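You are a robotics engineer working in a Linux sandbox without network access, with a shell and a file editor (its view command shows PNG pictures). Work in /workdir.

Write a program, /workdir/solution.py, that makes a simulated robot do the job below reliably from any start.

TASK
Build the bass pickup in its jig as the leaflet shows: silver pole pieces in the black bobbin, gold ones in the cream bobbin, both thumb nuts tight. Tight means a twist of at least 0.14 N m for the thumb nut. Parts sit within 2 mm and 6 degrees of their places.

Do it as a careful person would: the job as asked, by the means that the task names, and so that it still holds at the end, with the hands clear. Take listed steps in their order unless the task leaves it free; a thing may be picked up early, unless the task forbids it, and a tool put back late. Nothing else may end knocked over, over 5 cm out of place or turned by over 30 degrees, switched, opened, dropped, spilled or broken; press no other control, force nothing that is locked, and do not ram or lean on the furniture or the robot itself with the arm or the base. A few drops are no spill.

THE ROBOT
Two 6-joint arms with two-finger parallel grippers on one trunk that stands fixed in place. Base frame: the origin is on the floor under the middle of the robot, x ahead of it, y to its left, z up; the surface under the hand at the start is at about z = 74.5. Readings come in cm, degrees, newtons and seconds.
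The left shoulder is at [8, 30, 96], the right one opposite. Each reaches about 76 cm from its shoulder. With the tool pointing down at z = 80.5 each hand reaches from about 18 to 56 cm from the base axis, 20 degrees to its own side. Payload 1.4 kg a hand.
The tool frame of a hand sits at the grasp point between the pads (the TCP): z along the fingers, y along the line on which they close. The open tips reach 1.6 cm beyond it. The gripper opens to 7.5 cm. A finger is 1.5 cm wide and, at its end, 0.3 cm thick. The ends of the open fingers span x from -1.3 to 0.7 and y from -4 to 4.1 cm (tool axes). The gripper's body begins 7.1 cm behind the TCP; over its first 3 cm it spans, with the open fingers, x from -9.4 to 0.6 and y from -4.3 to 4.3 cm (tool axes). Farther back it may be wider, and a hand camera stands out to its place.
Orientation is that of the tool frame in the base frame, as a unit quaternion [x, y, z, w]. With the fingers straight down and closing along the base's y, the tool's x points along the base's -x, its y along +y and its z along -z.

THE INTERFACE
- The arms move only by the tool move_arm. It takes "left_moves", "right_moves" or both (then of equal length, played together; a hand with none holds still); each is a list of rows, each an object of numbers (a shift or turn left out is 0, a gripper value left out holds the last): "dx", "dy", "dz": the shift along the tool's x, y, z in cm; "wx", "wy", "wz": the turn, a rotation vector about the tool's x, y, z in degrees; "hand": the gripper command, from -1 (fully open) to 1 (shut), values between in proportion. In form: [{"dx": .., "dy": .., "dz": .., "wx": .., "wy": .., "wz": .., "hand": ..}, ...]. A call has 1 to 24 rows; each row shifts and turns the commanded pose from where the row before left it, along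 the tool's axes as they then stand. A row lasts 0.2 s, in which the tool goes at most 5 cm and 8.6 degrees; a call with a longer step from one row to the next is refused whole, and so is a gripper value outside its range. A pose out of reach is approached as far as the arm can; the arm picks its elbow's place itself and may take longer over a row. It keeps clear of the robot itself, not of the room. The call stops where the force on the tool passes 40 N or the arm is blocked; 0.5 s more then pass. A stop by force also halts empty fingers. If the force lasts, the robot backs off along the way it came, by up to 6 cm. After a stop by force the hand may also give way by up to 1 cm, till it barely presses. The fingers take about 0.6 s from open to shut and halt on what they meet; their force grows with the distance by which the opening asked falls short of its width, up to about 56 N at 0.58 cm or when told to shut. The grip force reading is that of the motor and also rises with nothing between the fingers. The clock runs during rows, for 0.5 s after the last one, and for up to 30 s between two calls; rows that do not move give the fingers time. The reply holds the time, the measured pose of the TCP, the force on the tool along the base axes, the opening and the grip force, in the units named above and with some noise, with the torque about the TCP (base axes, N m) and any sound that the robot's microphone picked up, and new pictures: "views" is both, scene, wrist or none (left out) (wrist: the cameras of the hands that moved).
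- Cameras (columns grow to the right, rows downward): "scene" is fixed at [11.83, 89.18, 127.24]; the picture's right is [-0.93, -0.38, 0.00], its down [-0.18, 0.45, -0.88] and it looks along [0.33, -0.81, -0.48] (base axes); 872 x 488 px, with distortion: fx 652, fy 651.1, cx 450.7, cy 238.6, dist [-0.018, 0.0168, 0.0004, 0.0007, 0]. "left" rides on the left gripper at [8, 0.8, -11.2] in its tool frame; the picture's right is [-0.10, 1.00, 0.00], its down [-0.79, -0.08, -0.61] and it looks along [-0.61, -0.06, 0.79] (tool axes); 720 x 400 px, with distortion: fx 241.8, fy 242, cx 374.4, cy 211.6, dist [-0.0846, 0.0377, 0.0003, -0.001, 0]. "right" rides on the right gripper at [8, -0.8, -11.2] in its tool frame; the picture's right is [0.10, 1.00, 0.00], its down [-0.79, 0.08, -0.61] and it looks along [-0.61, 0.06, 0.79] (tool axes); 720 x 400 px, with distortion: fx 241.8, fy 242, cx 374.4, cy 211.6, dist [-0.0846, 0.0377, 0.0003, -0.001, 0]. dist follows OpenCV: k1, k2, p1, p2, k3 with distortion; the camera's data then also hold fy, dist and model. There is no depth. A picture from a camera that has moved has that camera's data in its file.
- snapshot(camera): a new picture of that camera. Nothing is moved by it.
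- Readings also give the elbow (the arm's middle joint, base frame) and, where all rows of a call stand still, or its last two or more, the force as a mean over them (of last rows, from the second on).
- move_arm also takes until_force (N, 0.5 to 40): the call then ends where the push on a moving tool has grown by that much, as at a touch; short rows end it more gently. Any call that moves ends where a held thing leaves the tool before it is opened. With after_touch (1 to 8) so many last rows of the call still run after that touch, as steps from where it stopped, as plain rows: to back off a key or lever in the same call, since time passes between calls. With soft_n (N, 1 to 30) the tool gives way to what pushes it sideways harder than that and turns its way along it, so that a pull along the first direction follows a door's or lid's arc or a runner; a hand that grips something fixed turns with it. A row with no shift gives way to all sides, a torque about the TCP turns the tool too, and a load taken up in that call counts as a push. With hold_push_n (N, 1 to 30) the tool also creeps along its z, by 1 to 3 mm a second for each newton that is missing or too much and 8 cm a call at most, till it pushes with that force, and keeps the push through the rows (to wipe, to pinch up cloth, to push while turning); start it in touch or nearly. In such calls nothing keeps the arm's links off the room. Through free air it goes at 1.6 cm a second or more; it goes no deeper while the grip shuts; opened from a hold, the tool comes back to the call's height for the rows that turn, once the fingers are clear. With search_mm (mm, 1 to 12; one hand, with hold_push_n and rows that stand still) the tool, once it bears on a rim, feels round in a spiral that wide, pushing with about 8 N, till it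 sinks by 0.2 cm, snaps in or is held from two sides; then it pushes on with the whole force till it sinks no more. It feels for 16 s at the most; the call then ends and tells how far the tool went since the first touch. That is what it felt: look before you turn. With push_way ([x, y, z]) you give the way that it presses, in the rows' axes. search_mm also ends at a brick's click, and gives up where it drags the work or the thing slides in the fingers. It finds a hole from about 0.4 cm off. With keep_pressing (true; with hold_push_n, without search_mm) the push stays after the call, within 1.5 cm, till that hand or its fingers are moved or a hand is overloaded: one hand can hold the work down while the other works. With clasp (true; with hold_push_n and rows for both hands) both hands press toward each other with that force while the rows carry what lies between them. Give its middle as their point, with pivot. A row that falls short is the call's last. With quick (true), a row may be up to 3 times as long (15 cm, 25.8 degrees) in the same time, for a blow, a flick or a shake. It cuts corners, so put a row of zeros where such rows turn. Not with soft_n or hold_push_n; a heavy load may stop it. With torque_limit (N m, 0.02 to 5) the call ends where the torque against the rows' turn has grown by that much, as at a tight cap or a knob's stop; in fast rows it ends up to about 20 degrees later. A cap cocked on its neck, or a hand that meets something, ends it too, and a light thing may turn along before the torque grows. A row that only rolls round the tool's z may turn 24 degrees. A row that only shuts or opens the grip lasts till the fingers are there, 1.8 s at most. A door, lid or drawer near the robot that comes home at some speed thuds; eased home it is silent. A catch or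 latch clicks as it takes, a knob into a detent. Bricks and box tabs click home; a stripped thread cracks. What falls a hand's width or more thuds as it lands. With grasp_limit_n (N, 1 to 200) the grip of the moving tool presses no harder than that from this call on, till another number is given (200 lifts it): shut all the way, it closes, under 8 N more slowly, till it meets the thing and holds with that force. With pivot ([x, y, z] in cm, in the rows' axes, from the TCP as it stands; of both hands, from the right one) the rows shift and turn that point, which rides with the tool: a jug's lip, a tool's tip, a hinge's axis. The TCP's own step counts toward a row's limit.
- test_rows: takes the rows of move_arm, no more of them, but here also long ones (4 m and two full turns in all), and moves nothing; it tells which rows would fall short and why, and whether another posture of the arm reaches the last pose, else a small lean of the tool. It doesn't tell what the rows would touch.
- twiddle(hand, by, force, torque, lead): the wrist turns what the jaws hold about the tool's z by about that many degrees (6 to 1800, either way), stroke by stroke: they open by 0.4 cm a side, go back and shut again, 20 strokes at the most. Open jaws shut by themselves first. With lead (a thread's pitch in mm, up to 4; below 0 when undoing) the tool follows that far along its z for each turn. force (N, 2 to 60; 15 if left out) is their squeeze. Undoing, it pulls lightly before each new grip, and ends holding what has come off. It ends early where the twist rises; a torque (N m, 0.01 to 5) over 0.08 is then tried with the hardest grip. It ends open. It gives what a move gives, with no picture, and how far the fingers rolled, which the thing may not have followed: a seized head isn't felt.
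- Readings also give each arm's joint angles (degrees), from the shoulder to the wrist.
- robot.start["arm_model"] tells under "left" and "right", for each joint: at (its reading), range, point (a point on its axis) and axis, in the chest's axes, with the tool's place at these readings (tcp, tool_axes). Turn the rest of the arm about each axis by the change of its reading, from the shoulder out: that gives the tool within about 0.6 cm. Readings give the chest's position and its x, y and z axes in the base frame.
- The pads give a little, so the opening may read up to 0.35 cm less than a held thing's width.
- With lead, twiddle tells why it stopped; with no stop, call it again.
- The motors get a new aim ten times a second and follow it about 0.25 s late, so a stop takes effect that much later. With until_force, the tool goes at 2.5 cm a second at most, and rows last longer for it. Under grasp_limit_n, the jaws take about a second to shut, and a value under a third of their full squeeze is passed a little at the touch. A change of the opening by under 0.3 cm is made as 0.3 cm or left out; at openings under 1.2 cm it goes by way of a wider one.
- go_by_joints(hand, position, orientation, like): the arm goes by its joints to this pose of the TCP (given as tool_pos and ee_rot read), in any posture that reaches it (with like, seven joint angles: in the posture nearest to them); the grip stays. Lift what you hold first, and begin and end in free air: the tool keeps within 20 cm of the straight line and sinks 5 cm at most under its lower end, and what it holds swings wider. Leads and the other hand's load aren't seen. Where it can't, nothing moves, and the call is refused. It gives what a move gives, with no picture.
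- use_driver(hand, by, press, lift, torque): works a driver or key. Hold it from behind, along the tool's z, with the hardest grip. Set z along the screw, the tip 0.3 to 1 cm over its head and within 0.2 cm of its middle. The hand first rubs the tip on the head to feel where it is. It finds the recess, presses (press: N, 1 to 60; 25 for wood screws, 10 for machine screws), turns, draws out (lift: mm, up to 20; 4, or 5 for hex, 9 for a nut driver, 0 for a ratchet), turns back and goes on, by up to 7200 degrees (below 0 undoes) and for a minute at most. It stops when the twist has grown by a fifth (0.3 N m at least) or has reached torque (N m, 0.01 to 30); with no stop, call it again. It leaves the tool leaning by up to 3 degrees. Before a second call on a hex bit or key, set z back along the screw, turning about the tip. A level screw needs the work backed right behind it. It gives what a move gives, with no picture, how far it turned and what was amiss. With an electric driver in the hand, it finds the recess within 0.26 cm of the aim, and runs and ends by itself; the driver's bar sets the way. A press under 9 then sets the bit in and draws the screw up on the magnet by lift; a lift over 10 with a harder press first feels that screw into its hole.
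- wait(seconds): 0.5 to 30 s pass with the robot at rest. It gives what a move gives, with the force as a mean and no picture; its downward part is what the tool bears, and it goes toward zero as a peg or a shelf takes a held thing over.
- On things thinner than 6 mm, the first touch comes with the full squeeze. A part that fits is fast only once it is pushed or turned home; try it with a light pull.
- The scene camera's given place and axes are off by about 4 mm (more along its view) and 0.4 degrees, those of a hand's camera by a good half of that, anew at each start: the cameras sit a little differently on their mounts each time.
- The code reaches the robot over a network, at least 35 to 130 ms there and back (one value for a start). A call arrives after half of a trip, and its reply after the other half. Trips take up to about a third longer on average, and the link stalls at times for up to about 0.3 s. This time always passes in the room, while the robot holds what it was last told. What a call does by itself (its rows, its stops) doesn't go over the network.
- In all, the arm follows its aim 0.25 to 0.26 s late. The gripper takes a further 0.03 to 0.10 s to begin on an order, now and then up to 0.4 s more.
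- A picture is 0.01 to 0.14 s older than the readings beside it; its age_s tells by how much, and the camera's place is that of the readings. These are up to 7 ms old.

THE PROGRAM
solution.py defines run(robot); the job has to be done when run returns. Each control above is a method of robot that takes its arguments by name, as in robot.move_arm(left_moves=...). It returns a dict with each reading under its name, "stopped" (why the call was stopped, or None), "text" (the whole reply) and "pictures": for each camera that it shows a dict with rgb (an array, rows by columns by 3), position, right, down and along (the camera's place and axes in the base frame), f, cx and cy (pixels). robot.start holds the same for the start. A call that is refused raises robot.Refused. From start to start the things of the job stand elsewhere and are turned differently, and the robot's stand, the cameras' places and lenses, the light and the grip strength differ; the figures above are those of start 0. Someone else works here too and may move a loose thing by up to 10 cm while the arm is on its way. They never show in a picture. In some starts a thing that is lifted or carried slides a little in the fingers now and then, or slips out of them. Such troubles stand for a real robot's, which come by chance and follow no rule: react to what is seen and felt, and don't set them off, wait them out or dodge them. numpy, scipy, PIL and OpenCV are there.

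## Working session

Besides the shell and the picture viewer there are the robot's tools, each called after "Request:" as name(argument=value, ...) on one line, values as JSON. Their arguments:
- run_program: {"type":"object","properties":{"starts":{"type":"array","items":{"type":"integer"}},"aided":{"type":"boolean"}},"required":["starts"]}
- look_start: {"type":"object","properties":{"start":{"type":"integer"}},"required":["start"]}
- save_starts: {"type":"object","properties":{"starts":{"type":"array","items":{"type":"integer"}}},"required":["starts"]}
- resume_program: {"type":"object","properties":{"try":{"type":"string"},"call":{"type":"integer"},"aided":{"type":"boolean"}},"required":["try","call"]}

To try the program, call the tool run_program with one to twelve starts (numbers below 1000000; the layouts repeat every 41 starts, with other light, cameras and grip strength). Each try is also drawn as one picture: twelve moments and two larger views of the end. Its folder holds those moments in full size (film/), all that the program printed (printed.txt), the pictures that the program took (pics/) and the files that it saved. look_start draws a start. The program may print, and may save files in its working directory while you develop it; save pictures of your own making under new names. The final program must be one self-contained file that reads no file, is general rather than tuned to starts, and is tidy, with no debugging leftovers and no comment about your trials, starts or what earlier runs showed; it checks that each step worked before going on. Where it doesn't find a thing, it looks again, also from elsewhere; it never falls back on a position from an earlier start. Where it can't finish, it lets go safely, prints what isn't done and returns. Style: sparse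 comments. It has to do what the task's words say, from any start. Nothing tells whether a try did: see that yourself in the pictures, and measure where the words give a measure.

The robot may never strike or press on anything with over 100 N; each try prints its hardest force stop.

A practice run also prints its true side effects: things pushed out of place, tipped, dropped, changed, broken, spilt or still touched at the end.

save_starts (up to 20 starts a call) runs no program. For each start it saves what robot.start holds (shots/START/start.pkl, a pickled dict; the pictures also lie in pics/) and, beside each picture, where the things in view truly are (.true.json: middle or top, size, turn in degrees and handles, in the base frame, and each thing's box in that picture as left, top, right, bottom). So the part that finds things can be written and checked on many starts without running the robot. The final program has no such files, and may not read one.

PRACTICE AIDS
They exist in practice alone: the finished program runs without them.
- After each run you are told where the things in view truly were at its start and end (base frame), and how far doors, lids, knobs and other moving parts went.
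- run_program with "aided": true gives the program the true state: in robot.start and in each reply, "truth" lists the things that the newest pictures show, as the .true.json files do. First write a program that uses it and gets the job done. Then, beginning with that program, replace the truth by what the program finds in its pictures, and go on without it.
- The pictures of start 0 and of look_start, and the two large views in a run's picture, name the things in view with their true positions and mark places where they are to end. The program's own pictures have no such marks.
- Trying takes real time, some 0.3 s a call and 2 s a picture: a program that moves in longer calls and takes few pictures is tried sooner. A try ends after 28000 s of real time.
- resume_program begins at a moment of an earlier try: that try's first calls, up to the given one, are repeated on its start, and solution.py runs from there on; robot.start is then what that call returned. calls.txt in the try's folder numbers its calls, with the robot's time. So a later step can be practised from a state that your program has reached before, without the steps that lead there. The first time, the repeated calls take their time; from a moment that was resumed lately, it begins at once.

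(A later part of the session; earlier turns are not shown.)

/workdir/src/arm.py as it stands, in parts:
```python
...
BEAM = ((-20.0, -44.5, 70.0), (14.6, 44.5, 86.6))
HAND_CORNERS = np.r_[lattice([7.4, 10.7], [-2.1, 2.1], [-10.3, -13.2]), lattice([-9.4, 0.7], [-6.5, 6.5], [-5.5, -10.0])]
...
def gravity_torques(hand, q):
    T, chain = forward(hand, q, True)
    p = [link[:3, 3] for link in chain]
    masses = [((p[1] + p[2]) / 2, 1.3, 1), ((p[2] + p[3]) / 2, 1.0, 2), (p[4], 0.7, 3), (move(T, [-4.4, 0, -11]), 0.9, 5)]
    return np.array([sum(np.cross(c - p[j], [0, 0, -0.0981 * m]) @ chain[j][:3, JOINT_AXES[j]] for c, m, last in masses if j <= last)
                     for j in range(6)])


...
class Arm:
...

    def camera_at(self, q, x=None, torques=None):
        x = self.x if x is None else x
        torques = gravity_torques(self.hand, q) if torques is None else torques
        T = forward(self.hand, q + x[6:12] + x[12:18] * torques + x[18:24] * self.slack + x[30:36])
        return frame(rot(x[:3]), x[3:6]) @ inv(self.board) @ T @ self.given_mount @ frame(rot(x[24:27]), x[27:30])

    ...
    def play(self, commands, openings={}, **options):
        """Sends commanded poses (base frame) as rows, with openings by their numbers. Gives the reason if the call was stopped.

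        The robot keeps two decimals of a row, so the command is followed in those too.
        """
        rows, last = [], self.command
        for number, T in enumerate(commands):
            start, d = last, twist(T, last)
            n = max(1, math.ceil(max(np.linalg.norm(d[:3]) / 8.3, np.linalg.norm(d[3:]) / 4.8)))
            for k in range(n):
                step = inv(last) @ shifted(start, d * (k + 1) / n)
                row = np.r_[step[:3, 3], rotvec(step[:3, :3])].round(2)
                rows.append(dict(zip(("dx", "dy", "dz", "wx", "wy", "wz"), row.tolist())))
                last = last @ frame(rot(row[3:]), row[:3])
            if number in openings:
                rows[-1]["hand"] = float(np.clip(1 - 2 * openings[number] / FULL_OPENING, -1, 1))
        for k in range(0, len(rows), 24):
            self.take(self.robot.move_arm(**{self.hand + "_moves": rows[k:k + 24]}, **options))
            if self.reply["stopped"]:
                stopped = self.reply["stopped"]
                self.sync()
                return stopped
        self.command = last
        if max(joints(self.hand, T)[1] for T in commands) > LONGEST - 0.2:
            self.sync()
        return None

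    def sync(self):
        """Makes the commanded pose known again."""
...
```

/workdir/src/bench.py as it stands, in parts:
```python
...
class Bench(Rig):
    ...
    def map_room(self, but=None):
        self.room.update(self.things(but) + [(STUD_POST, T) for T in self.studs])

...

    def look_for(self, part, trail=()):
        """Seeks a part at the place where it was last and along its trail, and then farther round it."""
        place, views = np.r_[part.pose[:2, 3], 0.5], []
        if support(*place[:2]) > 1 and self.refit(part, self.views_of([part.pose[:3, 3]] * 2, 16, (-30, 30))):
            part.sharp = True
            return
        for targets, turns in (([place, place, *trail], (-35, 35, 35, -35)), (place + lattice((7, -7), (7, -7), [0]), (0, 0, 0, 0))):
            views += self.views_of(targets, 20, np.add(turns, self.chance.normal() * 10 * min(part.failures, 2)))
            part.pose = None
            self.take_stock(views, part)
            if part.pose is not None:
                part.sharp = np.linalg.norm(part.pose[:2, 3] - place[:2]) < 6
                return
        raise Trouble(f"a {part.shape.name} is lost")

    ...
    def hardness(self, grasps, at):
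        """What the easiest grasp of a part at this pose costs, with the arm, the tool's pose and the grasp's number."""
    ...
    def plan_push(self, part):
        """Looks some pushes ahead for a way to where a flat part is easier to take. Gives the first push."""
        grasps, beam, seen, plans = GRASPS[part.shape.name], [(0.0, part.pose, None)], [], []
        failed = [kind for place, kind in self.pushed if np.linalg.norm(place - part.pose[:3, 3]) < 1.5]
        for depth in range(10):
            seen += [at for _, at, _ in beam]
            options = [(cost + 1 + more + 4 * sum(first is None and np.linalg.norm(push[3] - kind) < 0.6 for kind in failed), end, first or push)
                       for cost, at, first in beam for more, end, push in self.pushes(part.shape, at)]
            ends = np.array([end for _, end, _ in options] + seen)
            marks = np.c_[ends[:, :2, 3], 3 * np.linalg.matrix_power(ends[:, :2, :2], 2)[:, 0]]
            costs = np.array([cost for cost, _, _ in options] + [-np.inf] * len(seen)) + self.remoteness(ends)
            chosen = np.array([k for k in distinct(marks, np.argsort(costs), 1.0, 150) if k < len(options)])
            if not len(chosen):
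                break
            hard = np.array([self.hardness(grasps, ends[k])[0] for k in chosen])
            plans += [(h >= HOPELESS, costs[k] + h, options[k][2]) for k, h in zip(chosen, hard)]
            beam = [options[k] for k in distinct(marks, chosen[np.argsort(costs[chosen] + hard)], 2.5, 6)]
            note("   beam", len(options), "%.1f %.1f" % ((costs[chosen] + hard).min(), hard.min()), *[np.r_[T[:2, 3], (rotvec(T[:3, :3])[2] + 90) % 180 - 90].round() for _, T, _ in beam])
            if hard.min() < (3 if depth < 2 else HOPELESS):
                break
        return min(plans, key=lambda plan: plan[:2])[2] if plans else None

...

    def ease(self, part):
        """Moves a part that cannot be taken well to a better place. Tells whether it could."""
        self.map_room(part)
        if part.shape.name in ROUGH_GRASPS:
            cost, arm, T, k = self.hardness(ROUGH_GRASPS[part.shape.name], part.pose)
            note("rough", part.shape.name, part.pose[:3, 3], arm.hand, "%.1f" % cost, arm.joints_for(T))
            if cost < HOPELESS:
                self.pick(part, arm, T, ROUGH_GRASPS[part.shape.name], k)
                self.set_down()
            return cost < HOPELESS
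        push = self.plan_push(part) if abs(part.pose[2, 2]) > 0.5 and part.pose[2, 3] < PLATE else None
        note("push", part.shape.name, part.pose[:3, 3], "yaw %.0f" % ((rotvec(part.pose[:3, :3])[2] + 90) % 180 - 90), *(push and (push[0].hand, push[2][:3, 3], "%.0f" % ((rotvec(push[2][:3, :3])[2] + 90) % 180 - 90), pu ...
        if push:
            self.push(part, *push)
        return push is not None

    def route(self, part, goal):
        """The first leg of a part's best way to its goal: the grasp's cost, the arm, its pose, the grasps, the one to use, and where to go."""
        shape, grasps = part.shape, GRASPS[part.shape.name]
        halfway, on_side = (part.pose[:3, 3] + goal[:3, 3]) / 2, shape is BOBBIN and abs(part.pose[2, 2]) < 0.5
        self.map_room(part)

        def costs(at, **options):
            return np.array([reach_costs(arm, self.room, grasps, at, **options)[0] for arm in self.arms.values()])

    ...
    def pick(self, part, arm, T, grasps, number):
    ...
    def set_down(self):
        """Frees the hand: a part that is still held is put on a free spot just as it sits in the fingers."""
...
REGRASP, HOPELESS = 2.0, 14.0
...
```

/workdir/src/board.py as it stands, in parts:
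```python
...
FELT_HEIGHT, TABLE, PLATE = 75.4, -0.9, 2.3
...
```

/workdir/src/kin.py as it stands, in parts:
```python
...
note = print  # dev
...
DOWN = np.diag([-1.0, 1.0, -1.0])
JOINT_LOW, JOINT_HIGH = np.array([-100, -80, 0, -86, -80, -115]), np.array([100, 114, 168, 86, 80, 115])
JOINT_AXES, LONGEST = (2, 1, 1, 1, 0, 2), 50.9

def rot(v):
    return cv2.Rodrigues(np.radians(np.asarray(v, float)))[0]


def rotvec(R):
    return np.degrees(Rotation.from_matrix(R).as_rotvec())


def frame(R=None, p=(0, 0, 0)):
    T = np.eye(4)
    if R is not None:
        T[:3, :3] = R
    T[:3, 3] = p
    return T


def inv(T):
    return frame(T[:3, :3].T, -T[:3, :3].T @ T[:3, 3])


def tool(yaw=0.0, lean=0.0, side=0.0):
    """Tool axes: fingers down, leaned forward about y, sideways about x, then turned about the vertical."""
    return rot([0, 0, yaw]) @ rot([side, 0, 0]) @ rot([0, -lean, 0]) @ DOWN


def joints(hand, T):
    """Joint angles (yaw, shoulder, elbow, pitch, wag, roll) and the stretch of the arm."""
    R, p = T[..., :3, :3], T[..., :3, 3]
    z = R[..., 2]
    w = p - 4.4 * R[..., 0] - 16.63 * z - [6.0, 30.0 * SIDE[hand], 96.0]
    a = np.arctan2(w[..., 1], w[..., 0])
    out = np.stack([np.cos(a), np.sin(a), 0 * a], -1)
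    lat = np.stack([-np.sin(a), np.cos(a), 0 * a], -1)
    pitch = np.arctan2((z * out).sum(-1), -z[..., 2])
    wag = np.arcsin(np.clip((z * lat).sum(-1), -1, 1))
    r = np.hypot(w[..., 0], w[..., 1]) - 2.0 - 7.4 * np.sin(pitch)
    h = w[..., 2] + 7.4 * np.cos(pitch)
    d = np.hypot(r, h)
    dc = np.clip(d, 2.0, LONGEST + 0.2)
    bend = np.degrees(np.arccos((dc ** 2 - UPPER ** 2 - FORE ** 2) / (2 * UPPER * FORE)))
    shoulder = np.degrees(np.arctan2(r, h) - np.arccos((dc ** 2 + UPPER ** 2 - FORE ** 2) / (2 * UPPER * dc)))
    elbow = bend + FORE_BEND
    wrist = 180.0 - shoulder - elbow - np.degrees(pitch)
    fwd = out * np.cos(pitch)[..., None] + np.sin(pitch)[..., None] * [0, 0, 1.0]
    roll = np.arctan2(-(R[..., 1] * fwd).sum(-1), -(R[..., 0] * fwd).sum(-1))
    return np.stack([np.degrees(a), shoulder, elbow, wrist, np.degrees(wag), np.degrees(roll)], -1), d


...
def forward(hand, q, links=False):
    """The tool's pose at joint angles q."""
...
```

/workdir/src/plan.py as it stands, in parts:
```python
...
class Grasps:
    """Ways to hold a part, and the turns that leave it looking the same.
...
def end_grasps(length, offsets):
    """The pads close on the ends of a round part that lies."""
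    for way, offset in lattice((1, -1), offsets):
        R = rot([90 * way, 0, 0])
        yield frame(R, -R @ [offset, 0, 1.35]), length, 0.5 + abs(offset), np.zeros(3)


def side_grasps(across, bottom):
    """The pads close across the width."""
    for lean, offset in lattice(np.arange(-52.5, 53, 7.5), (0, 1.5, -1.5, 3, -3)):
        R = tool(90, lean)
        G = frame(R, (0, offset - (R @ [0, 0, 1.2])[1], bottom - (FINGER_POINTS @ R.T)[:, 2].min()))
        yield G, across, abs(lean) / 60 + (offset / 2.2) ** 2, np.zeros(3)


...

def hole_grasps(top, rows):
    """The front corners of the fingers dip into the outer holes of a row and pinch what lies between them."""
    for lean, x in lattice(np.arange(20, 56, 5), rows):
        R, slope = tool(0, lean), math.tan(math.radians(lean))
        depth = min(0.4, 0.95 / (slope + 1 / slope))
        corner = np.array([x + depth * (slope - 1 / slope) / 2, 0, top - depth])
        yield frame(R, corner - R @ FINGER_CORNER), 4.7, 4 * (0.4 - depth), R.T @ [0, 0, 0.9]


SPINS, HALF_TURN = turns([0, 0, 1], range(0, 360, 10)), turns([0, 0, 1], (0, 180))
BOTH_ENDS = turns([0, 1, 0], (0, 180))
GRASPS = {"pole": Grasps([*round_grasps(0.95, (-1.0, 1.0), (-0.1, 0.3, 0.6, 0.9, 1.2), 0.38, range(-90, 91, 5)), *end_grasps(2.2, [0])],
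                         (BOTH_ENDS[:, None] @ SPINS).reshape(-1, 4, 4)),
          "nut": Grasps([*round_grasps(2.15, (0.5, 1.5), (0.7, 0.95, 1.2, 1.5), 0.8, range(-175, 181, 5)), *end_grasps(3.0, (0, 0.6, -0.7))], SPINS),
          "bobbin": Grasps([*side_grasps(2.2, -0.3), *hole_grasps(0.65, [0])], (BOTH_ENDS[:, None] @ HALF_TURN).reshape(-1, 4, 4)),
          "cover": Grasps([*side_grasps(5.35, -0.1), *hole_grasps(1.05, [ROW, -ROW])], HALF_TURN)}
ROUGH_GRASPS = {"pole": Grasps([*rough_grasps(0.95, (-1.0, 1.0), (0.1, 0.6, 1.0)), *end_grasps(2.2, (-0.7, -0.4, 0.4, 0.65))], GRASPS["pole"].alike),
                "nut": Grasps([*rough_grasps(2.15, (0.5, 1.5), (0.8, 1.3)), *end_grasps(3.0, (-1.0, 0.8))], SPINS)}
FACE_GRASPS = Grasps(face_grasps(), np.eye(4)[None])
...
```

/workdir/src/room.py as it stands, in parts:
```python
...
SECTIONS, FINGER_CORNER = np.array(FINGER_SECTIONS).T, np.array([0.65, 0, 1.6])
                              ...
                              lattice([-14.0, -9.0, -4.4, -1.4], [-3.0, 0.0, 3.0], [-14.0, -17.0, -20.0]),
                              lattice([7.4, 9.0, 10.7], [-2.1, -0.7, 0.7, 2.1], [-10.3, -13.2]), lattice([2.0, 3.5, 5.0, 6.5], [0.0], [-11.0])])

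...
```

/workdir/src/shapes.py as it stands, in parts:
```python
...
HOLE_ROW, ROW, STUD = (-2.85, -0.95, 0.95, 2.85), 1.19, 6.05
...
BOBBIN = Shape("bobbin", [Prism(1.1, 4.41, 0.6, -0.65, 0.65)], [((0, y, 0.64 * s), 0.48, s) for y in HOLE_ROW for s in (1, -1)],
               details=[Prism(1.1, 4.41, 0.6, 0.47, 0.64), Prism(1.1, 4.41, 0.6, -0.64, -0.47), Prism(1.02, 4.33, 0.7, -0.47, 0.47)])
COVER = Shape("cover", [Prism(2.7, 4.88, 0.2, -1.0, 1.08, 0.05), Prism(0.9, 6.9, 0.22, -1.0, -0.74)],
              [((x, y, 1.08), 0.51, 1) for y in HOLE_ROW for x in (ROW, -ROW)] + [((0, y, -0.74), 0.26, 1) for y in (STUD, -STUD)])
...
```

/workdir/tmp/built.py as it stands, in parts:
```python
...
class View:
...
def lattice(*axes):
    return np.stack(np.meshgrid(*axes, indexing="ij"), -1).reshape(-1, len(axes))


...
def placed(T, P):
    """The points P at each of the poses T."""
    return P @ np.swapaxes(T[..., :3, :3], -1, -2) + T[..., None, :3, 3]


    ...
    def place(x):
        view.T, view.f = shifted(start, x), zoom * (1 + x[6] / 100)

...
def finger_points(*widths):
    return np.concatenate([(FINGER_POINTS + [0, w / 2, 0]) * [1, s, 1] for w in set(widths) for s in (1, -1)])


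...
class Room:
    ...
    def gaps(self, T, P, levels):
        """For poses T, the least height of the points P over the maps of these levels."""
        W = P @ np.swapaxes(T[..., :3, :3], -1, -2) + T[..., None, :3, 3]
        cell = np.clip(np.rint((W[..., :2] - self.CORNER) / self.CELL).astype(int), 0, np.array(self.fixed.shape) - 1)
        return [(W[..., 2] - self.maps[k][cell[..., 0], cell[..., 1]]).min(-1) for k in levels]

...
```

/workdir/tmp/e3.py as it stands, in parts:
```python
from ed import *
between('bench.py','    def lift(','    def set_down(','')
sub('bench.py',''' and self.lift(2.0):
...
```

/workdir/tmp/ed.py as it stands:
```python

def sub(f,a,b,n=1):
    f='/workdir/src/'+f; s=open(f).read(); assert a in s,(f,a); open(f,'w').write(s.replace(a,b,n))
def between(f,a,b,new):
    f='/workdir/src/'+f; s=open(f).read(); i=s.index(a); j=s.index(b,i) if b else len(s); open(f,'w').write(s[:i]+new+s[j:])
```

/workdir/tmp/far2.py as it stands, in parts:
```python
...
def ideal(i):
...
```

```bash
cd /workdir/tmp; grep -n "reading_for\|LONGEST\|HAND_CORNERS\|BODY_POINTS" ../src/*.py | cut -c1-110; python - <<'E'
from ed import *
sub('kin.py','np.array([-100, -80, 0, -86, -80, -115])','np.array([-100, -80, 21, -86, -80, -115])')
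sub('kin.py','(2, 1, 1, 1, 0, 2), 50.9','(2, 1, 1, 1, 0, 2), 51.4')
sub('kin.py','LONGEST + 0.2)','LONGEST + 0.17)')
between('arm.py','    def camera_at','    def look','''    def joint_errors(self, x, torques):
        return x[6:12] + x[12:18] * torques + x[18:24] * self.slack + x[30:36]

    def camera_at(self, q, x=None, torques=None):
        x = self.x if x is None else x
        T = forward(self.hand, q + self.joint_errors(x, gravity_torques(self.hand, q) if torques is None else torques))
        return frame(rot(x[:3]), x[3:6]) @ inv(self.board) @ T @ self.given_mount @ frame(rot(x[24:27]), x[27:30])

    def tool_at(self, q):
        return self.camera_at(q) @ inv(self.mount)

    @property
    def pose(self):
        return self.tool_at(self.q)

    def true_joints(self, T):
        x = self.x
        hand = self.mount @ inv(self.given_mount @ frame(rot(x[24:27]), x[27:30]))
        return joints(self.hand, self.board @ inv(frame(rot(x[:3]), x[3:6])) @ T @ hand)

    def joints_for(self, T):
        """The readings at which the tool is truly at T."""
        q = true = self.true_joints(T)[0]
        for _ in range(3):
            q = true - self.joint_errors(self.x, gravity_torques(self.hand, q))
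        return np.clip(q, JOINT_LOW - 1, JOINT_HIGH + 1)

    def strain(self, T):
        """How awkward the arm's posture is with the tool at these poses; inf where it cannot get."""
        q, stretch = self.true_joints(T)
        q = q - self.joint_errors(self.x, gravity_torques(self.hand, [0, 45, 70, 45, 0, 0]))
        spares = np.minimum(q - JOINT_LOW, JOINT_HIGH - q)
        spare = spares[..., [0, 1, 3, 4, 5]].min(-1)
        cost = np.maximum(stretch - 45.5, 0) ** 2 / 6 + np.maximum(1 - spare / 12, 0) ** 2 * 2 + np.maximum(q[..., 2] - 140, 0) / 15
        fine = (stretch < LONGEST) & (spares.min(-1) > 0)
        P = placed(forward(self.hand, q[fine]), HAND_CORNERS)
        fine[fine] = np.maximum(P - BEAM[1], BEAM[0] - P).max(-1).min(-1) > 1.7
        return np.where(fine, cost, np.inf)

''')
sub('arm.py','''        if max(joints(self.hand, T)[1] for T in commands) > LONGEST - 0.2:
            self.sync()
''','')
sub('room.py','lattice([7.4, 9.0, 10.7], [-2.1, -0.7, 0.7, 2.1], [-10.3, -13.2])','lattice([7.4, 9.6], [-1.9, 0.0, 1.9], [-10.2, -13.2])')
between('plan.py','def hole_grasps','SPINS, HALF','''def corner_in_hole(lean):
    """Where a finger's front corner gets to in a hole, from the middle of its mouth."""
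    slope = math.tan(math.radians(lean))
    depth = min(0.4, 0.95 / (slope + 1 / slope))
    return np.array([depth * (slope - 1 / slope) / 2, 0, -depth])


def hole_grasps(top, rows):
    """The front corners of the fingers dip into the outer holes of a row and pinch what lies between them."""
    for lean, x in lattice((20, 25, 30, 35, 40, 44, 47, 49, 51, 54), rows):
        R, corner = tool(0, lean), corner_in_hole(lean)
        yield frame(R, corner + (x, 0, top) - R @ FINGER_CORNER), 4.7, 4 * (0.4 + corner[2]), R.T @ [0, 0, 0.9]


def wall_grasps(holes, heading, distance, slants):
    """One corner dips into a hole, and the other one lies lower, outside the wall at this heading and distance from it."""
    for lean, slant, side in lattice(range(25, 56, 5), slants, (1, -1)):
        R, corner, tilt = tool(0, lean), corner_in_hole(lean), rot([-side * slant, 0, 0])
        width = round((distance - 0.3 + 0.4 * abs(tilt[1, 2])) / tilt[1, 1], 1)
        G = frame(tilt, (0, 0.3 * side, 0)) @ frame(R, corner + (0, side * width / 2, 0) - R @ FINGER_CORNER)
        for hole in holes:
            yield frame(rot([0, 0, heading - 90 * side]), hole) @ G, width, 1.5 + 4 * (0.4 + corner[2]) + slant / 20, R.T @ [0, 0, 0.9]


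''')
sub('plan.py','''*end_grasps(3.0, (-1.0, 0.8))], SPINS)}''','''*end_grasps(3.0, (-1.0, 0.8))], SPINS),
                "bobbin": Grasps([*side_grasps(2.2, -0.3), *hole_grasps(0.65, [0]), *wall_grasps([(0, 2.85, 0.65)], 90, 1.56, (0, 12, 23)),
                                  *wall_grasps(lattice([0], HOLE_ROW, [0.65]), 0, 1.1, (15, 23, 29))], GRASPS["bobbin"].alike),
                "cover": Grasps([*side_grasps(5.35, -0.1), *hole_grasps(1.05, [ROW, -ROW]),
                                 *wall_grasps(lattice([ROW], HOLE_ROW, [1.05]), 0, 1.5, (15, 30))], HALF_TURN)}''')
between('bench.py','    def ease','    def route','''    def ease(self, part):
        """Moves a part that cannot be taken well to a better place. Tells whether it could."""
        self.map_room(part)
        grasps, flat = ROUGH_GRASPS[part.shape.name], part.shape in (BOBBIN, COVER) and abs(part.pose[2, 2]) > 0.5 and part.pose[2, 3] < PLATE
        cost, arm, T, k = self.hardness(grasps, part.pose)
        note("rough", part.shape.name, part.pose[:3, 3], arm.hand, "%.1f" % cost, arm.joints_for(T), grasps.widths[k], grasps.poses[k][:3, 3])
        push = self.plan_push(part) if flat and (cost > 9 or part.failures % 3 == 2) else None
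        if push:
            note("push", part.shape.name, part.pose[:3, 3], "yaw %.0f" % ((rotvec(part.pose[:3, :3])[2] + 90) % 180 - 90), *(push and (push[0].hand, push[2][:3, 3], "%.0f" % ((rotvec(push[2][:3, :3])[2] + 90) % 180 - 90), push[1][0][2, :3], push[1][0][:2, 3], (push[1][-1] - push[1][0])[:2, 3], push[3][2]) or ()))
            self.push(part, *push)
        elif cost < HOPELESS:
            self.pick(part, arm, T, grasps, k)
            self.set_down()
        return push is not None or cost < HOPELESS

''')
sub('bench.py','grasps, beam, seen, plans = GRASPS[part.shape.name]','grasps, beam, seen, plans = ROUGH_GRASPS[part.shape.name]')
E
cat > wall.py <<'E'
from far2 import *
for i,dy in [(i,0) for i in (4,6,13,18,19,20,23,24,25,27,29,33,38)]+[(4,8),(4,15),(23,15),(23,21)]:
    j=ideal(i)
    for p in j.parts:
        if p.pose is None or p.shape not in (BOBBIN,COVER) or abs(p.pose[2,2])<.5 or p.pose[0,3]<5 or dy and p.shape is COVER: continue
        p.pose[1,3]+=dy
        j.map_room(p); c=j.hardness(GRASPS[p.shape.name],p.pose)[0]
        if c>3:
            g=ROUGH_GRASPS[p.shape.name]; c2,arm,T,n=j.hardness(g,p.pose)
            print(i,p.shape.name,p.pose[:3,3].round(1),'%.1f %.1f'%(c,c2),*([joints(arm.hand,j.board@T)[0][4:].round(),joints(arm.hand,j.board@T)[1].round(1),g.widths[n]] if c2<14 else []))
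E
python wall.py
```

```text
../src/arm.py:11:HAND_CORNERS = np.r_[lattice([7.4, 10.7], [-2.1, 2.1], [-10.3, -13.2]), lattice([-9.4, 0.7], 
../src/arm.py:89:    def reading_for(self, T):
../src/arm.py:104:        fine = (stretch < LONGEST) & (spare > 0) & (q[..., 2] < JOINT_HIGH[2])
../src/arm.py:105:        P = placed(forward(self.hand, q[fine]), HAND_CORNERS)
../src/arm.py:168:        if max(joints(self.hand, T)[1] for T in commands) > LONGEST - 0.2:
../src/arm.py:204:        return np.clip(joints(self.hand, self.reading_for(T))[0], JOINT_LOW - 1, JOINT_HIGH 
../src/clear.py:14:BODY_POINTS = np.concatenate([
../src/ex.py:15:        R=rot([0,-lean,0])@DOWN@rot([0,0,roll]); P=np.r_[BODY_POINTS,finger_points(width)]; lo
../src/kin.py:12:JOINT_AXES, LONGEST = (2, 1, 1, 1, 0, 2), 50.9
../src/kin.py:53:    dc = np.clip(d, 2.0, LONGEST + 0.2)
../src/room.py:17:BODY_POINTS = np.concatenate([lattice(np.linspace(-9.4, 0.7, 6), np.linspace(-4.3, 4.3, 6), 
../src/room.py:77:        body, = self.gaps(T, BODY_POINTS, [2])
../src/room.py:81:        return self.gaps(T, np.concatenate([finger_points(width), BODY_POINTS] + ([] if load
4 cover [  8.9 -15.    1. ] 4.3 3.2 [ -5. -28.] 46.2 1.3
4 bobbin [15.4  9.6 -0.3] 14.0 14.0
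6 bobbin [11.7  3.6  0.6] 14.0 8.0 [-25. -54.] 50.2 1.0
13 bobbin [12.8  9.8  0.6] 5.8 2.6 [12. 37.] 45.9 1.4
18 bobbin [ 9.7 10.9  0.6] 14.0 4.8 [14. 48.] 47.7 1.0
19 bobbin [14.3 15.6  0.3] 14.0 14.0
23 bobbin [15.5  3.4 -0.3] 14.0 14.0
24 bobbin [12.4  9.   0.6] 7.0 4.0 [ -8. -29.] 47.4 0.9
25 bobbin [8.2 9.8 0.6] 14.0 14.0
27 bobbin [11.2 -0.9  0.6] 14.0 4.5 [-11. -35.] 47.8 0.9
29 cover [ 11.9 -17.5   1. ] 7.6 7.6 [11.  9.] 51.4 4.7
29 bobbin [14.3 17.7  0.4] 14.0 14.0
33 cover [12.4 -4.9  1. ] 14.0 6.1 [27. 63.] 48.2 1.6
33 bobbin [14.7 13.3  0.3] 14.0 14.0
38 bobbin [12.7  2.9  0.6] 14.0 6.5 [27. 63.] 49.1 1.0
4 bobbin [15.4 17.6 -0.3] 7.9 7.9 [5. 4.] 51.4 4.7
4 bobbin [15.4 24.6 -0.3] 7.0 7.0 [-1. -1.] 50.9 4.7
23 bobbin [15.5 18.4 -0.3] 7.8 7.8 [2. 2.] 51.4 4.7
23 bobbin [15.5 24.4 -0.3] 7.3 7.3 [-2. -2.] 51.0 4.7
```

```bash
cd /workdir/tmp; cat > wall2.py <<'E'
from far2 import *
for i,shift in ((25,0),):
    j=ideal(i)
    for p in j.parts:
        if p.pose is None or p.shape is not BOBBIN or p.pose[0,3]<5: continue
        p.pose[1,3]+=shift; p.pose[2,3]=.65
        j.map_room(p); print(i,p.pose[:3,3])
        g=ROUGH_GRASPS['bobbin']
        T=(p.pose@g.alike[:,None]@g.poses); n=np.indices(T.shape[:2])[1]; on=T[...,2,2]<-.3; T,n=T[on],n[on]
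        arm=j.arms['left']; s=arm.strain(T); q,d=joints('left',j.board@T)
        tight,=j.room.gaps(T,finger_points(1.1,1.8),[0]); body,=j.room.gaps(T,BODY_POINTS,[2]); b0,=j.room.gaps(T,BODY_POINTS,[0])
        for m in [m for m in np.argsort(-tight) if d[m]<51.5 and body[m]>0][:14]: print('  ','lean %.0f'%np.degrees(np.arccos(-T[m,2,2])),'wag roll',q[m,4:].round(),'str %.1f %.1f'%(d[m],s[m]),'tight %.2f body %.2f %.2f'%(tight[m],body[m],b0[m]),g.widths[n[m]],T[m,:3,3])
E
python wall2.py
```

```text
25 [8.2  9.8  0.65]
   lean 44 wag roll [22. 68.] str 51.5 inf tight 0.10 body 1.68 2.60 1.1 [6.16 9.67 2.16]
   lean 48 wag roll [27. 68.] str 51.0 5.1 tight 0.10 body 0.59 1.26 1.1 [6.13 9.61 2.12]
   lean 50 wag roll [-21. -18.] str 51.1 5.2 tight -0.64 body 0.83 0.83 1.3 [5.07 7.52 2.43]
   lean 46 wag roll [ -9. -25.] str 50.9 4.9 tight -1.00 body 1.54 1.54 1.4 [4.92 7.27 2.32]
   lean 51 wag roll [-11. -25.] str 49.4 2.5 tight -1.07 body 0.28 0.28 1.4 [4.89 7.33 2.26]
   lean 45 wag roll [  3. -30.] str 51.1 5.2 tight -1.36 body 2.12 2.12 1.5 [4.81 7.05 2.15]
   lean 41 wag roll [17. 69.] str 51.3 5.7 tight -1.39 body 3.62 4.46 1.1 [4.9  8.34 2.18]
   lean 49 wag roll [  0. -31.] str 49.5 2.6 tight -1.41 body 0.95 0.95 1.5 [4.77 7.11 2.1 ]
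   lean 44 wag roll [23. 69.] str 50.8 4.7 tight -1.42 body 2.69 3.52 1.1 [4.87 8.28 2.16]
   lean 48 wag roll [28. 70.] str 50.4 4.0 tight -1.46 body 1.51 2.18 1.1 [4.83 8.22 2.12]
   lean 52 wag roll [34. 70.] str 50.1 3.6 tight -1.50 body 0.15 1.07 1.1 [4.8  8.15 2.08]
```

```bash
cd /workdir/tmp; python - <<'E'
from ed import *
sub('plan.py','G = frame(tilt, (0, 0.3 * side, 0))','G = frame(tilt, (0, 0.3 * side, 0.035 * max(slant - 30, 0)))')
sub('plan.py','(15, 23, 29))','(15, 23, 29, 35))')
E
python wall.py | head -12; cd ..; ./go 'import job; job.ATTEMPTS=4; play(begin(robot),1)'
```

```text
4 cover [  8.9 -15.    1. ] 4.3 3.2 [ -5. -28.] 46.2 1.3
4 bobbin [15.4  9.6 -0.3] 14.0 14.0
6 bobbin [11.7  3.6  0.6] 14.0 8.0 [-25. -54.] 50.2 1.0
13 bobbin [12.8  9.8  0.6] 5.8 2.6 [12. 37.] 45.9 1.4
18 bobbin [ 9.7 10.9  0.6] 14.0 4.8 [14. 48.] 47.7 1.0
19 bobbin [14.3 15.6  0.3] 14.0 14.0
23 bobbin [15.5  3.4 -0.3] 14.0 14.0
24 bobbin [12.4  9.   0.6] 7.0 4.0 [ -8. -29.] 47.4 0.9
25 bobbin [8.2 9.8 0.6] 14.0 14.0
27 bobbin [11.2 -0.9  0.6] 14.0 4.5 [-11. -35.] 47.8 0.9
29 cover [ 11.9 -17.5   1. ] 7.6 7.6 [11.  9.] 51.4 4.7
29 bobbin [14.3 17.7  0.4] 14.0 14.0
```

Request:
run_program(starts=[168,170,182,183,187,188,189,191,193,197,202,228], aided=true)

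```text
start 168: the program crashed; ended at 3 s after 2 calls; force stops 0; side effects: none; picture: runs/067_start168/film.png
truly, at the start (base frame, cm): wound bobbin middle [36.9, 18.6, 75.1], turned 74.0 degrees; pole piece middle [50.1, 17.6, 76.5], turned 116.0 degrees; pole piece middle [50.0, -9.8, 76.5], turned -54.0 degrees; pole piece middle [50.9, 35.0, 76.5], turned 107.0 degrees; pole piece middle [48.5, 39.3, 75.6], turned -161.0 degrees; wound bobbin middle [74.9, 14.6, 75.1], turned -91.0 degrees; pole piece middle [47.6, -25.0, 76.5], turned 12.0 degrees; pole piece middle [49.8, -19.5, 76.5], turned 112.0 degrees; pole piece middle [47.3, -11.6, 76.5], turned 25.0 degrees; pole piece middle [56.4, 15.9, 76.5], turned -161.0 degrees; bass pickup cover middle [68.4, -10.0, 76.4], turned 172.0 degrees; thumb nut middle [43.7, 4.0, 75.6], turned -26.0 degrees; thumb nut middle [57.2, -15.4, 76.5], turned -52.0 degrees; pickup baseplate middle [59.5, 5.0, 78.2], turned -90.0 degrees; pickup kit board middle [59.5, 5.0, 76.1], turned -90.0 degrees
truly, at the end (base frame, cm): wound bobbin middle [36.9, 18.6, 75.1], turned 74.0 degrees; pole piece middle [50.1, 17.6, 76.5], turned 116.0 degrees; pole piece middle [50.0, -9.8, 76.5], turned -54.0 degrees; pole piece middle [50.9, 35.0, 76.5], turned 107.0 degrees; pole piece middle [48.5, 39.3, 75.6], turned -161.0 degrees; wound bobbin middle [74.9, 14.6, 75.1], turned -91.0 degrees; pole piece middle [47.6, -25.0, 76.5], turned 12.0 degrees; pole piece middle [49.8, -19.5, 76.5], turned 112.0 degrees; pole piece middle [47.3, -11.6, 76.5], turned 25.0 degrees; pole piece middle [56.4, 15.9, 76.5], turned -161.0 degrees; bass pickup cover middle [68.4, -10.0, 76.4], turned 172.0 degrees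; thumb nut middle [43.7, 4.0, 75.6], turned -26.0 degrees; thumb nut middle [57.2, -15.4, 76.5], turned -52.0 degrees; pickup baseplate middle [59.5, 5.0, 78.2], turned -90.0 degrees; pickup kit board middle [59.5, 5.0, 76.1], turned -90.0 degrees
Traceback (most recent call last):
  File "solution.py", line 4, in run
    import job; job.ATTEMPTS=4; play(begin(robot),1)
                                     ~~~~~^^^^^^^
  File "/workdir/snap/xp.py", line 53, in begin
    keep_views(); w=Wrap(robot); j=Job(w,locate_board(w)); j.take_stock(j.survey()); save(j,'s00'); return j
                                                                        ~~~~~~~~^^
  File "/workdir/snap/rig.py", line 95, in survey
    arm = self.use(hand)
  File "/workdir/snap/rig.py", line 26, in use
    self.park(self.arms[other])
    ~~~~~~~~~^^^^^^^^^^^^^^^^^^
  File "/workdir/snap/rig.py", line 34, in park
    self.travel(arm, inv(self.board) @ frame(tool(40 * s, 0), (23, 44 * s, 99)))
    ~~~~~~~~~~~^^^^^^^^^^^^^^^^^^^^^^^^^^^^^^^^^^^^^^^^^^^^^^^^^^^^^^^^^^^^^^^^^
  File "/workdir/snap/rig.py", line 40, in travel
    stops = [arm.joints_for(raised(T, max(height - T[2, 3], 0))) for T in (start, goal)]
             ~~~~~~~~~~~~~~^^^^^^^^^^^^^^^^^^^^^^^^^^^^^^^^^^^^^
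  File "/workdir/snap/arm.py", line 208, in joints_for
    return np.clip(joints(self.hand, self.reading_for(T))[0], JOINT_LOW - 1, JOINT_HIGH + 1)
                                     ^^^^^^^^^^^^^^^^
AttributeError: 'Arm' object has no attribute 'reading_for'

start 170: the program crashed; ended at 3 s after 2 calls; force stops 0; side effects: none; picture: runs/067_start170/film.png
truly, at the start (base frame, cm): wound bobbin middle [43.8, 5.2, 75.7], turned 175.0 degrees; pole piece middle [47.0, 27.2, 76.5], turned 167.0 degrees; pole piece middle [45.2, -9.8, 75.6], turned -80.0 degrees; pole piece middle [42.5, 34.3, 75.6], turned -60.0 degrees; pole piece middle [41.4, 12.7, 75.6], turned 146.0 degrees; wound bobbin middle [71.2, 3.6, 76.0], turned -72.0 degrees; pole piece middle [49.5, -8.7, 76.5], turned 141.0 degrees; pole piece middle [48.6, -25.2, 76.5], turned -89.0 degrees; pole piece middle [45.1, -31.5, 75.6], turned -53.0 degrees; pole piece middle [47.3, 16.4, 76.5], turned -179.0 degrees; bass pickup cover middle [70.0, -20.5, 76.4], turned -3.0 degrees; thumb nut middle [56.8, -18.9, 76.5], turned 32.0 degrees; thumb nut middle [50.0, -35.5, 75.6], turned -127.0 degrees; pickup baseplate middle [59.5, 0.0, 78.2], turned -90.0 degrees; pickup kit board middle [59.5, 0.0, 76.1], turned -90.0 degrees
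truly, at the end (base frame, cm): wound bobbin middle [43.8, 5.2, 75.7], turned 175.0 degrees; pole piece middle [47.0, 27.2, 76.5], turned 167.0 degrees; pole piece middle [45.2, -9.8, 75.6], turned -80.0 degrees; pole piece middle [42.5, 34.3, 75.6], turned -60.0 degrees; pole piece middle [41.4, 12.7, 75.6], turned 146.0 degrees; wound bobbin middle [71.2, 3.6, 76.0], turned -72.0 degrees; pole piece middle [49.5, -8.7, 76.5], turned 141.0 degrees; pole piece middle [48.6, -25.2, 76.5], turned -89.0 degrees; pole piece middle [45.1, -31.5, 75.6], turned -53.0 degrees; pole piece middle [47.3, 16.4, 76.5], turned -179.0 degrees; bass pickup cover middle [70.0, -20.5, 76.4], turned -3.0 degrees; thumb nut middle [56.8, -18.9, 76.5], turned 32.0 degrees; thumb nut middle [50.0, -35.5, 75.6], turned -127.0 degrees; pickup baseplate middle [59.5, 0.0, 78.2], turned -90.0 degrees; pickup kit board middle [59.5, 0.0, 76.1], turned -90.0 degrees
Traceback (most recent call last):
  File "solution.py", line 4, in run
    import job; job.ATTEMPTS=4; play(begin(robot),1)
                                     ~~~~~^^^^^^^
  File "/workdir/snap/xp.py", line 53, in begin
    keep_views(); w=Wrap(robot); j=Job(w,locate_board(w)); j.take_stock(j.survey()); save(j,'s00'); return j
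                                                                        ~~~~~~~~^^
  File "/workdir/snap/rig.py", line 95, in survey
    arm = self.use(hand)
  File "/workdir/snap/rig.py", line 26, in use
    self.park(self.arms[other])
    ~~~~~~~~~^^^^^^^^^^^^^^^^^^
  File "/workdir/snap/rig.py", line 34, in park
    self.travel(arm, inv(self.board) @ frame(tool(40 * s, 0), (23, 44 * s, 99)))
    ~~~~~~~~~~~^^^^^^^^^^^^^^^^^^^^^^^^^^^^^^^^^^^^^^^^^^^^^^^^^^^^^^^^^^^^^^^^^
  File "/workdir/snap/rig.py", line 40, in travel
    stops = [arm.joints_for(raised(T, max(height - T[2, 3], 0))) for T in (start, goal)]
             ~~~~~~~~~~~~~~^^^^^^^^^^^^^^^^^^^^^^^^^^^^^^^^^^^^^
  File "/workdir/snap/arm.py", line 208, in joints_for
    return np.clip(joints(self.hand, self.reading_for(T))[0], JOINT_LOW - 1, JOINT_HIGH + 1)
                                     ^^^^^^^^^^^^^^^^
AttributeError: 'Arm' object has no attribute 'reading_for'

start 182: the program crashed; ended at 3 s after 2 calls; force stops 0; side effects: none; picture: runs/067_start182/film.png
truly, at the start (base frame, cm): wound bobbin middle [44.6, 11.6, 75.8], turned -117.0 degrees; pole piece middle [53.4, 3.7, 76.5], turned 39.0 degrees; pole piece middle [48.9, -31.8, 76.5], turned 109.0 degrees; pole piece middle [48.6, 31.1, 75.6], turned -79.0 degrees; pole piece middle [47.4, 22.2, 76.5], turned 71.0 degrees; wound bobbin middle [69.2, 5.9, 76.0], turned -158.0 degrees; pole piece middle [48.5, -22.7, 76.5], turned -37.0 degrees; pole piece middle [46.5, -12.7, 76.5], turned -117.0 degrees; pole piece middle [37.6, -15.9, 75.6], turned -122.0 degrees; pole piece middle [60.8, 8.3, 76.5], turned 5.0 degrees; bass pickup cover middle [64.4, -20.6, 76.4], turned 0.0 degrees; thumb nut middle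 [49.8, -38.2, 75.6], turned 36.0 degrees; thumb nut middle [57.0, -33.6, 76.5], turned 10.0 degrees; pickup baseplate middle [59.5, -5.0, 78.2], turned -90.0 degrees; pickup kit board middle [59.5, -5.0, 76.1], turned -90.0 degrees
truly, at the end (base frame, cm): wound bobbin middle [44.6, 11.6, 75.8], turned -117.0 degrees; pole piece middle [53.4, 3.7, 76.5], turned 39.0 degrees; pole piece middle [48.9, -31.8, 76.5], turned 109.0 degrees; pole piece middle [48.6, 31.1, 75.6], turned -79.0 degrees; pole piece middle [47.4, 22.2, 76.5], turned 71.0 degrees; wound bobbin middle [69.2, 5.9, 76.0], turned -158.0 degrees; pole piece middle [48.5, -22.7, 76.5], turned -37.0 degrees; pole piece middle [46.5, -12.7, 76.5], turned -117.0 degrees; pole piece middle [37.6, -15.9, 75.6], turned -122.0 degrees; pole piece middle [60.8, 8.3, 76.5], turned 5.0 degrees; bass pickup cover middle [64.4, -20.6, 76.4], turned 0.0 degrees; thumb nut middle [49.8, -38.2, 75.6], turned 36.0 degrees; thumb nut middle [57.0, -33.6, 76.5], turned 10.0 degrees; pickup baseplate middle [59.5, -5.0, 78.2], turned -90.0 degrees; pickup kit board middle [59.5, -5.0, 76.1], turned -90.0 degrees
Traceback (most recent call last):
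  File "solution.py", line 4, in run
    import job; job.ATTEMPTS=4; play(begin(robot),1)
                                     ~~~~~^^^^^^^
  File "/workdir/snap/xp.py", line 53, in begin
    keep_views(); w=Wrap(robot); j=Job(w,locate_board(w)); j.take_stock(j.survey()); save(j,'s00'); return j
                                                                        ~~~~~~~~^^
  File "/workdir/snap/rig.py", line 95, in survey
    arm = self.use(hand)
  File "/workdir/snap/rig.py", line 26, in use
    self.park(self.arms[other])
    ~~~~~~~~~^^^^^^^^^^^^^^^^^^
  File "/workdir/snap/rig.py", line 34, in park
    self.travel(arm, inv(self.board) @ frame(tool(40 * s, 0), (23, 44 * s, 99)))
    ~~~~~~~~~~~^^^^^^^^^^^^^^^^^^^^^^^^^^^^^^^^^^^^^^^^^^^^^^^^^^^^^^^^^^^^^^^^^
  File "/workdir/snap/rig.py", line 40, in travel
    stops = [arm.joints_for(raised(T, max(height - T[2, 3], 0))) for T in (start, goal)]
             ~~~~~~~~~~~~~~^^^^^^^^^^^^^^^^^^^^^^^^^^^^^^^^^^^^^
  File "/workdir/snap/arm.py", line 208, in joints_for
    return np.clip(joints(self.hand, self.reading_for(T))[0], JOINT_LOW - 1, JOINT_HIGH + 1)
                                     ^^^^^^^^^^^^^^^^
AttributeError: 'Arm' object has no attribute 'reading_for'

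start 183: the program crashed; ended at 3 s after 2 calls; force stops 0; side effects: none; picture: runs/067_start183/film.png
truly, at the start (base frame, cm): wound bobbin middle [55.7, 14.0, 76.0], turned -97.0 degrees; pole piece middle [45.5, 25.2, 76.5], turned 150.0 degrees; pole piece middle [42.1, -18.9, 76.5], turned 68.0 degrees; pole piece middle [43.0, 3.4, 76.5], turned 105.0 degrees; pole piece middle [54.0, 7.0, 76.5], turned 78.0 degrees; wound bobbin middle [68.8, 10.6, 75.7], turned -90.0 degrees; pole piece middle [42.4, -15.8, 76.5], turned -42.0 degrees; pole piece middle [46.5, -33.3, 76.5], turned -156.0 degrees; pole piece middle [35.5, -17.0, 75.6], turned -134.0 degrees; pole piece middle [44.2, 9.0, 76.5], turned 176.0 degrees; bass pickup cover middle [63.3, -12.9, 76.4], turned 104.0 degrees; thumb nut middle [47.7, -8.5, 76.5], turned 174.0 degrees; thumb nut middle [50.7, -15.7, 76.5], turned 140.0 degrees; pickup baseplate middle [54.5, -5.0, 78.2], turned -90.0 degrees; yellow band t-shirt middle [56.2, 45.8, 78.0], its own corners (two of the hem, then the upper outer ends) [[60.4, 48.4, 74.6], [56.5, 44.7, 74.6], [44.9, 48.5, 74.6], [53.2, 49.4, 74.6]], the middle of its top edge [53.0, 47.9, 80.3], 16% lying open; pickup kit board middle [54.5, -5.0, 76.1], turned -90.0 degrees
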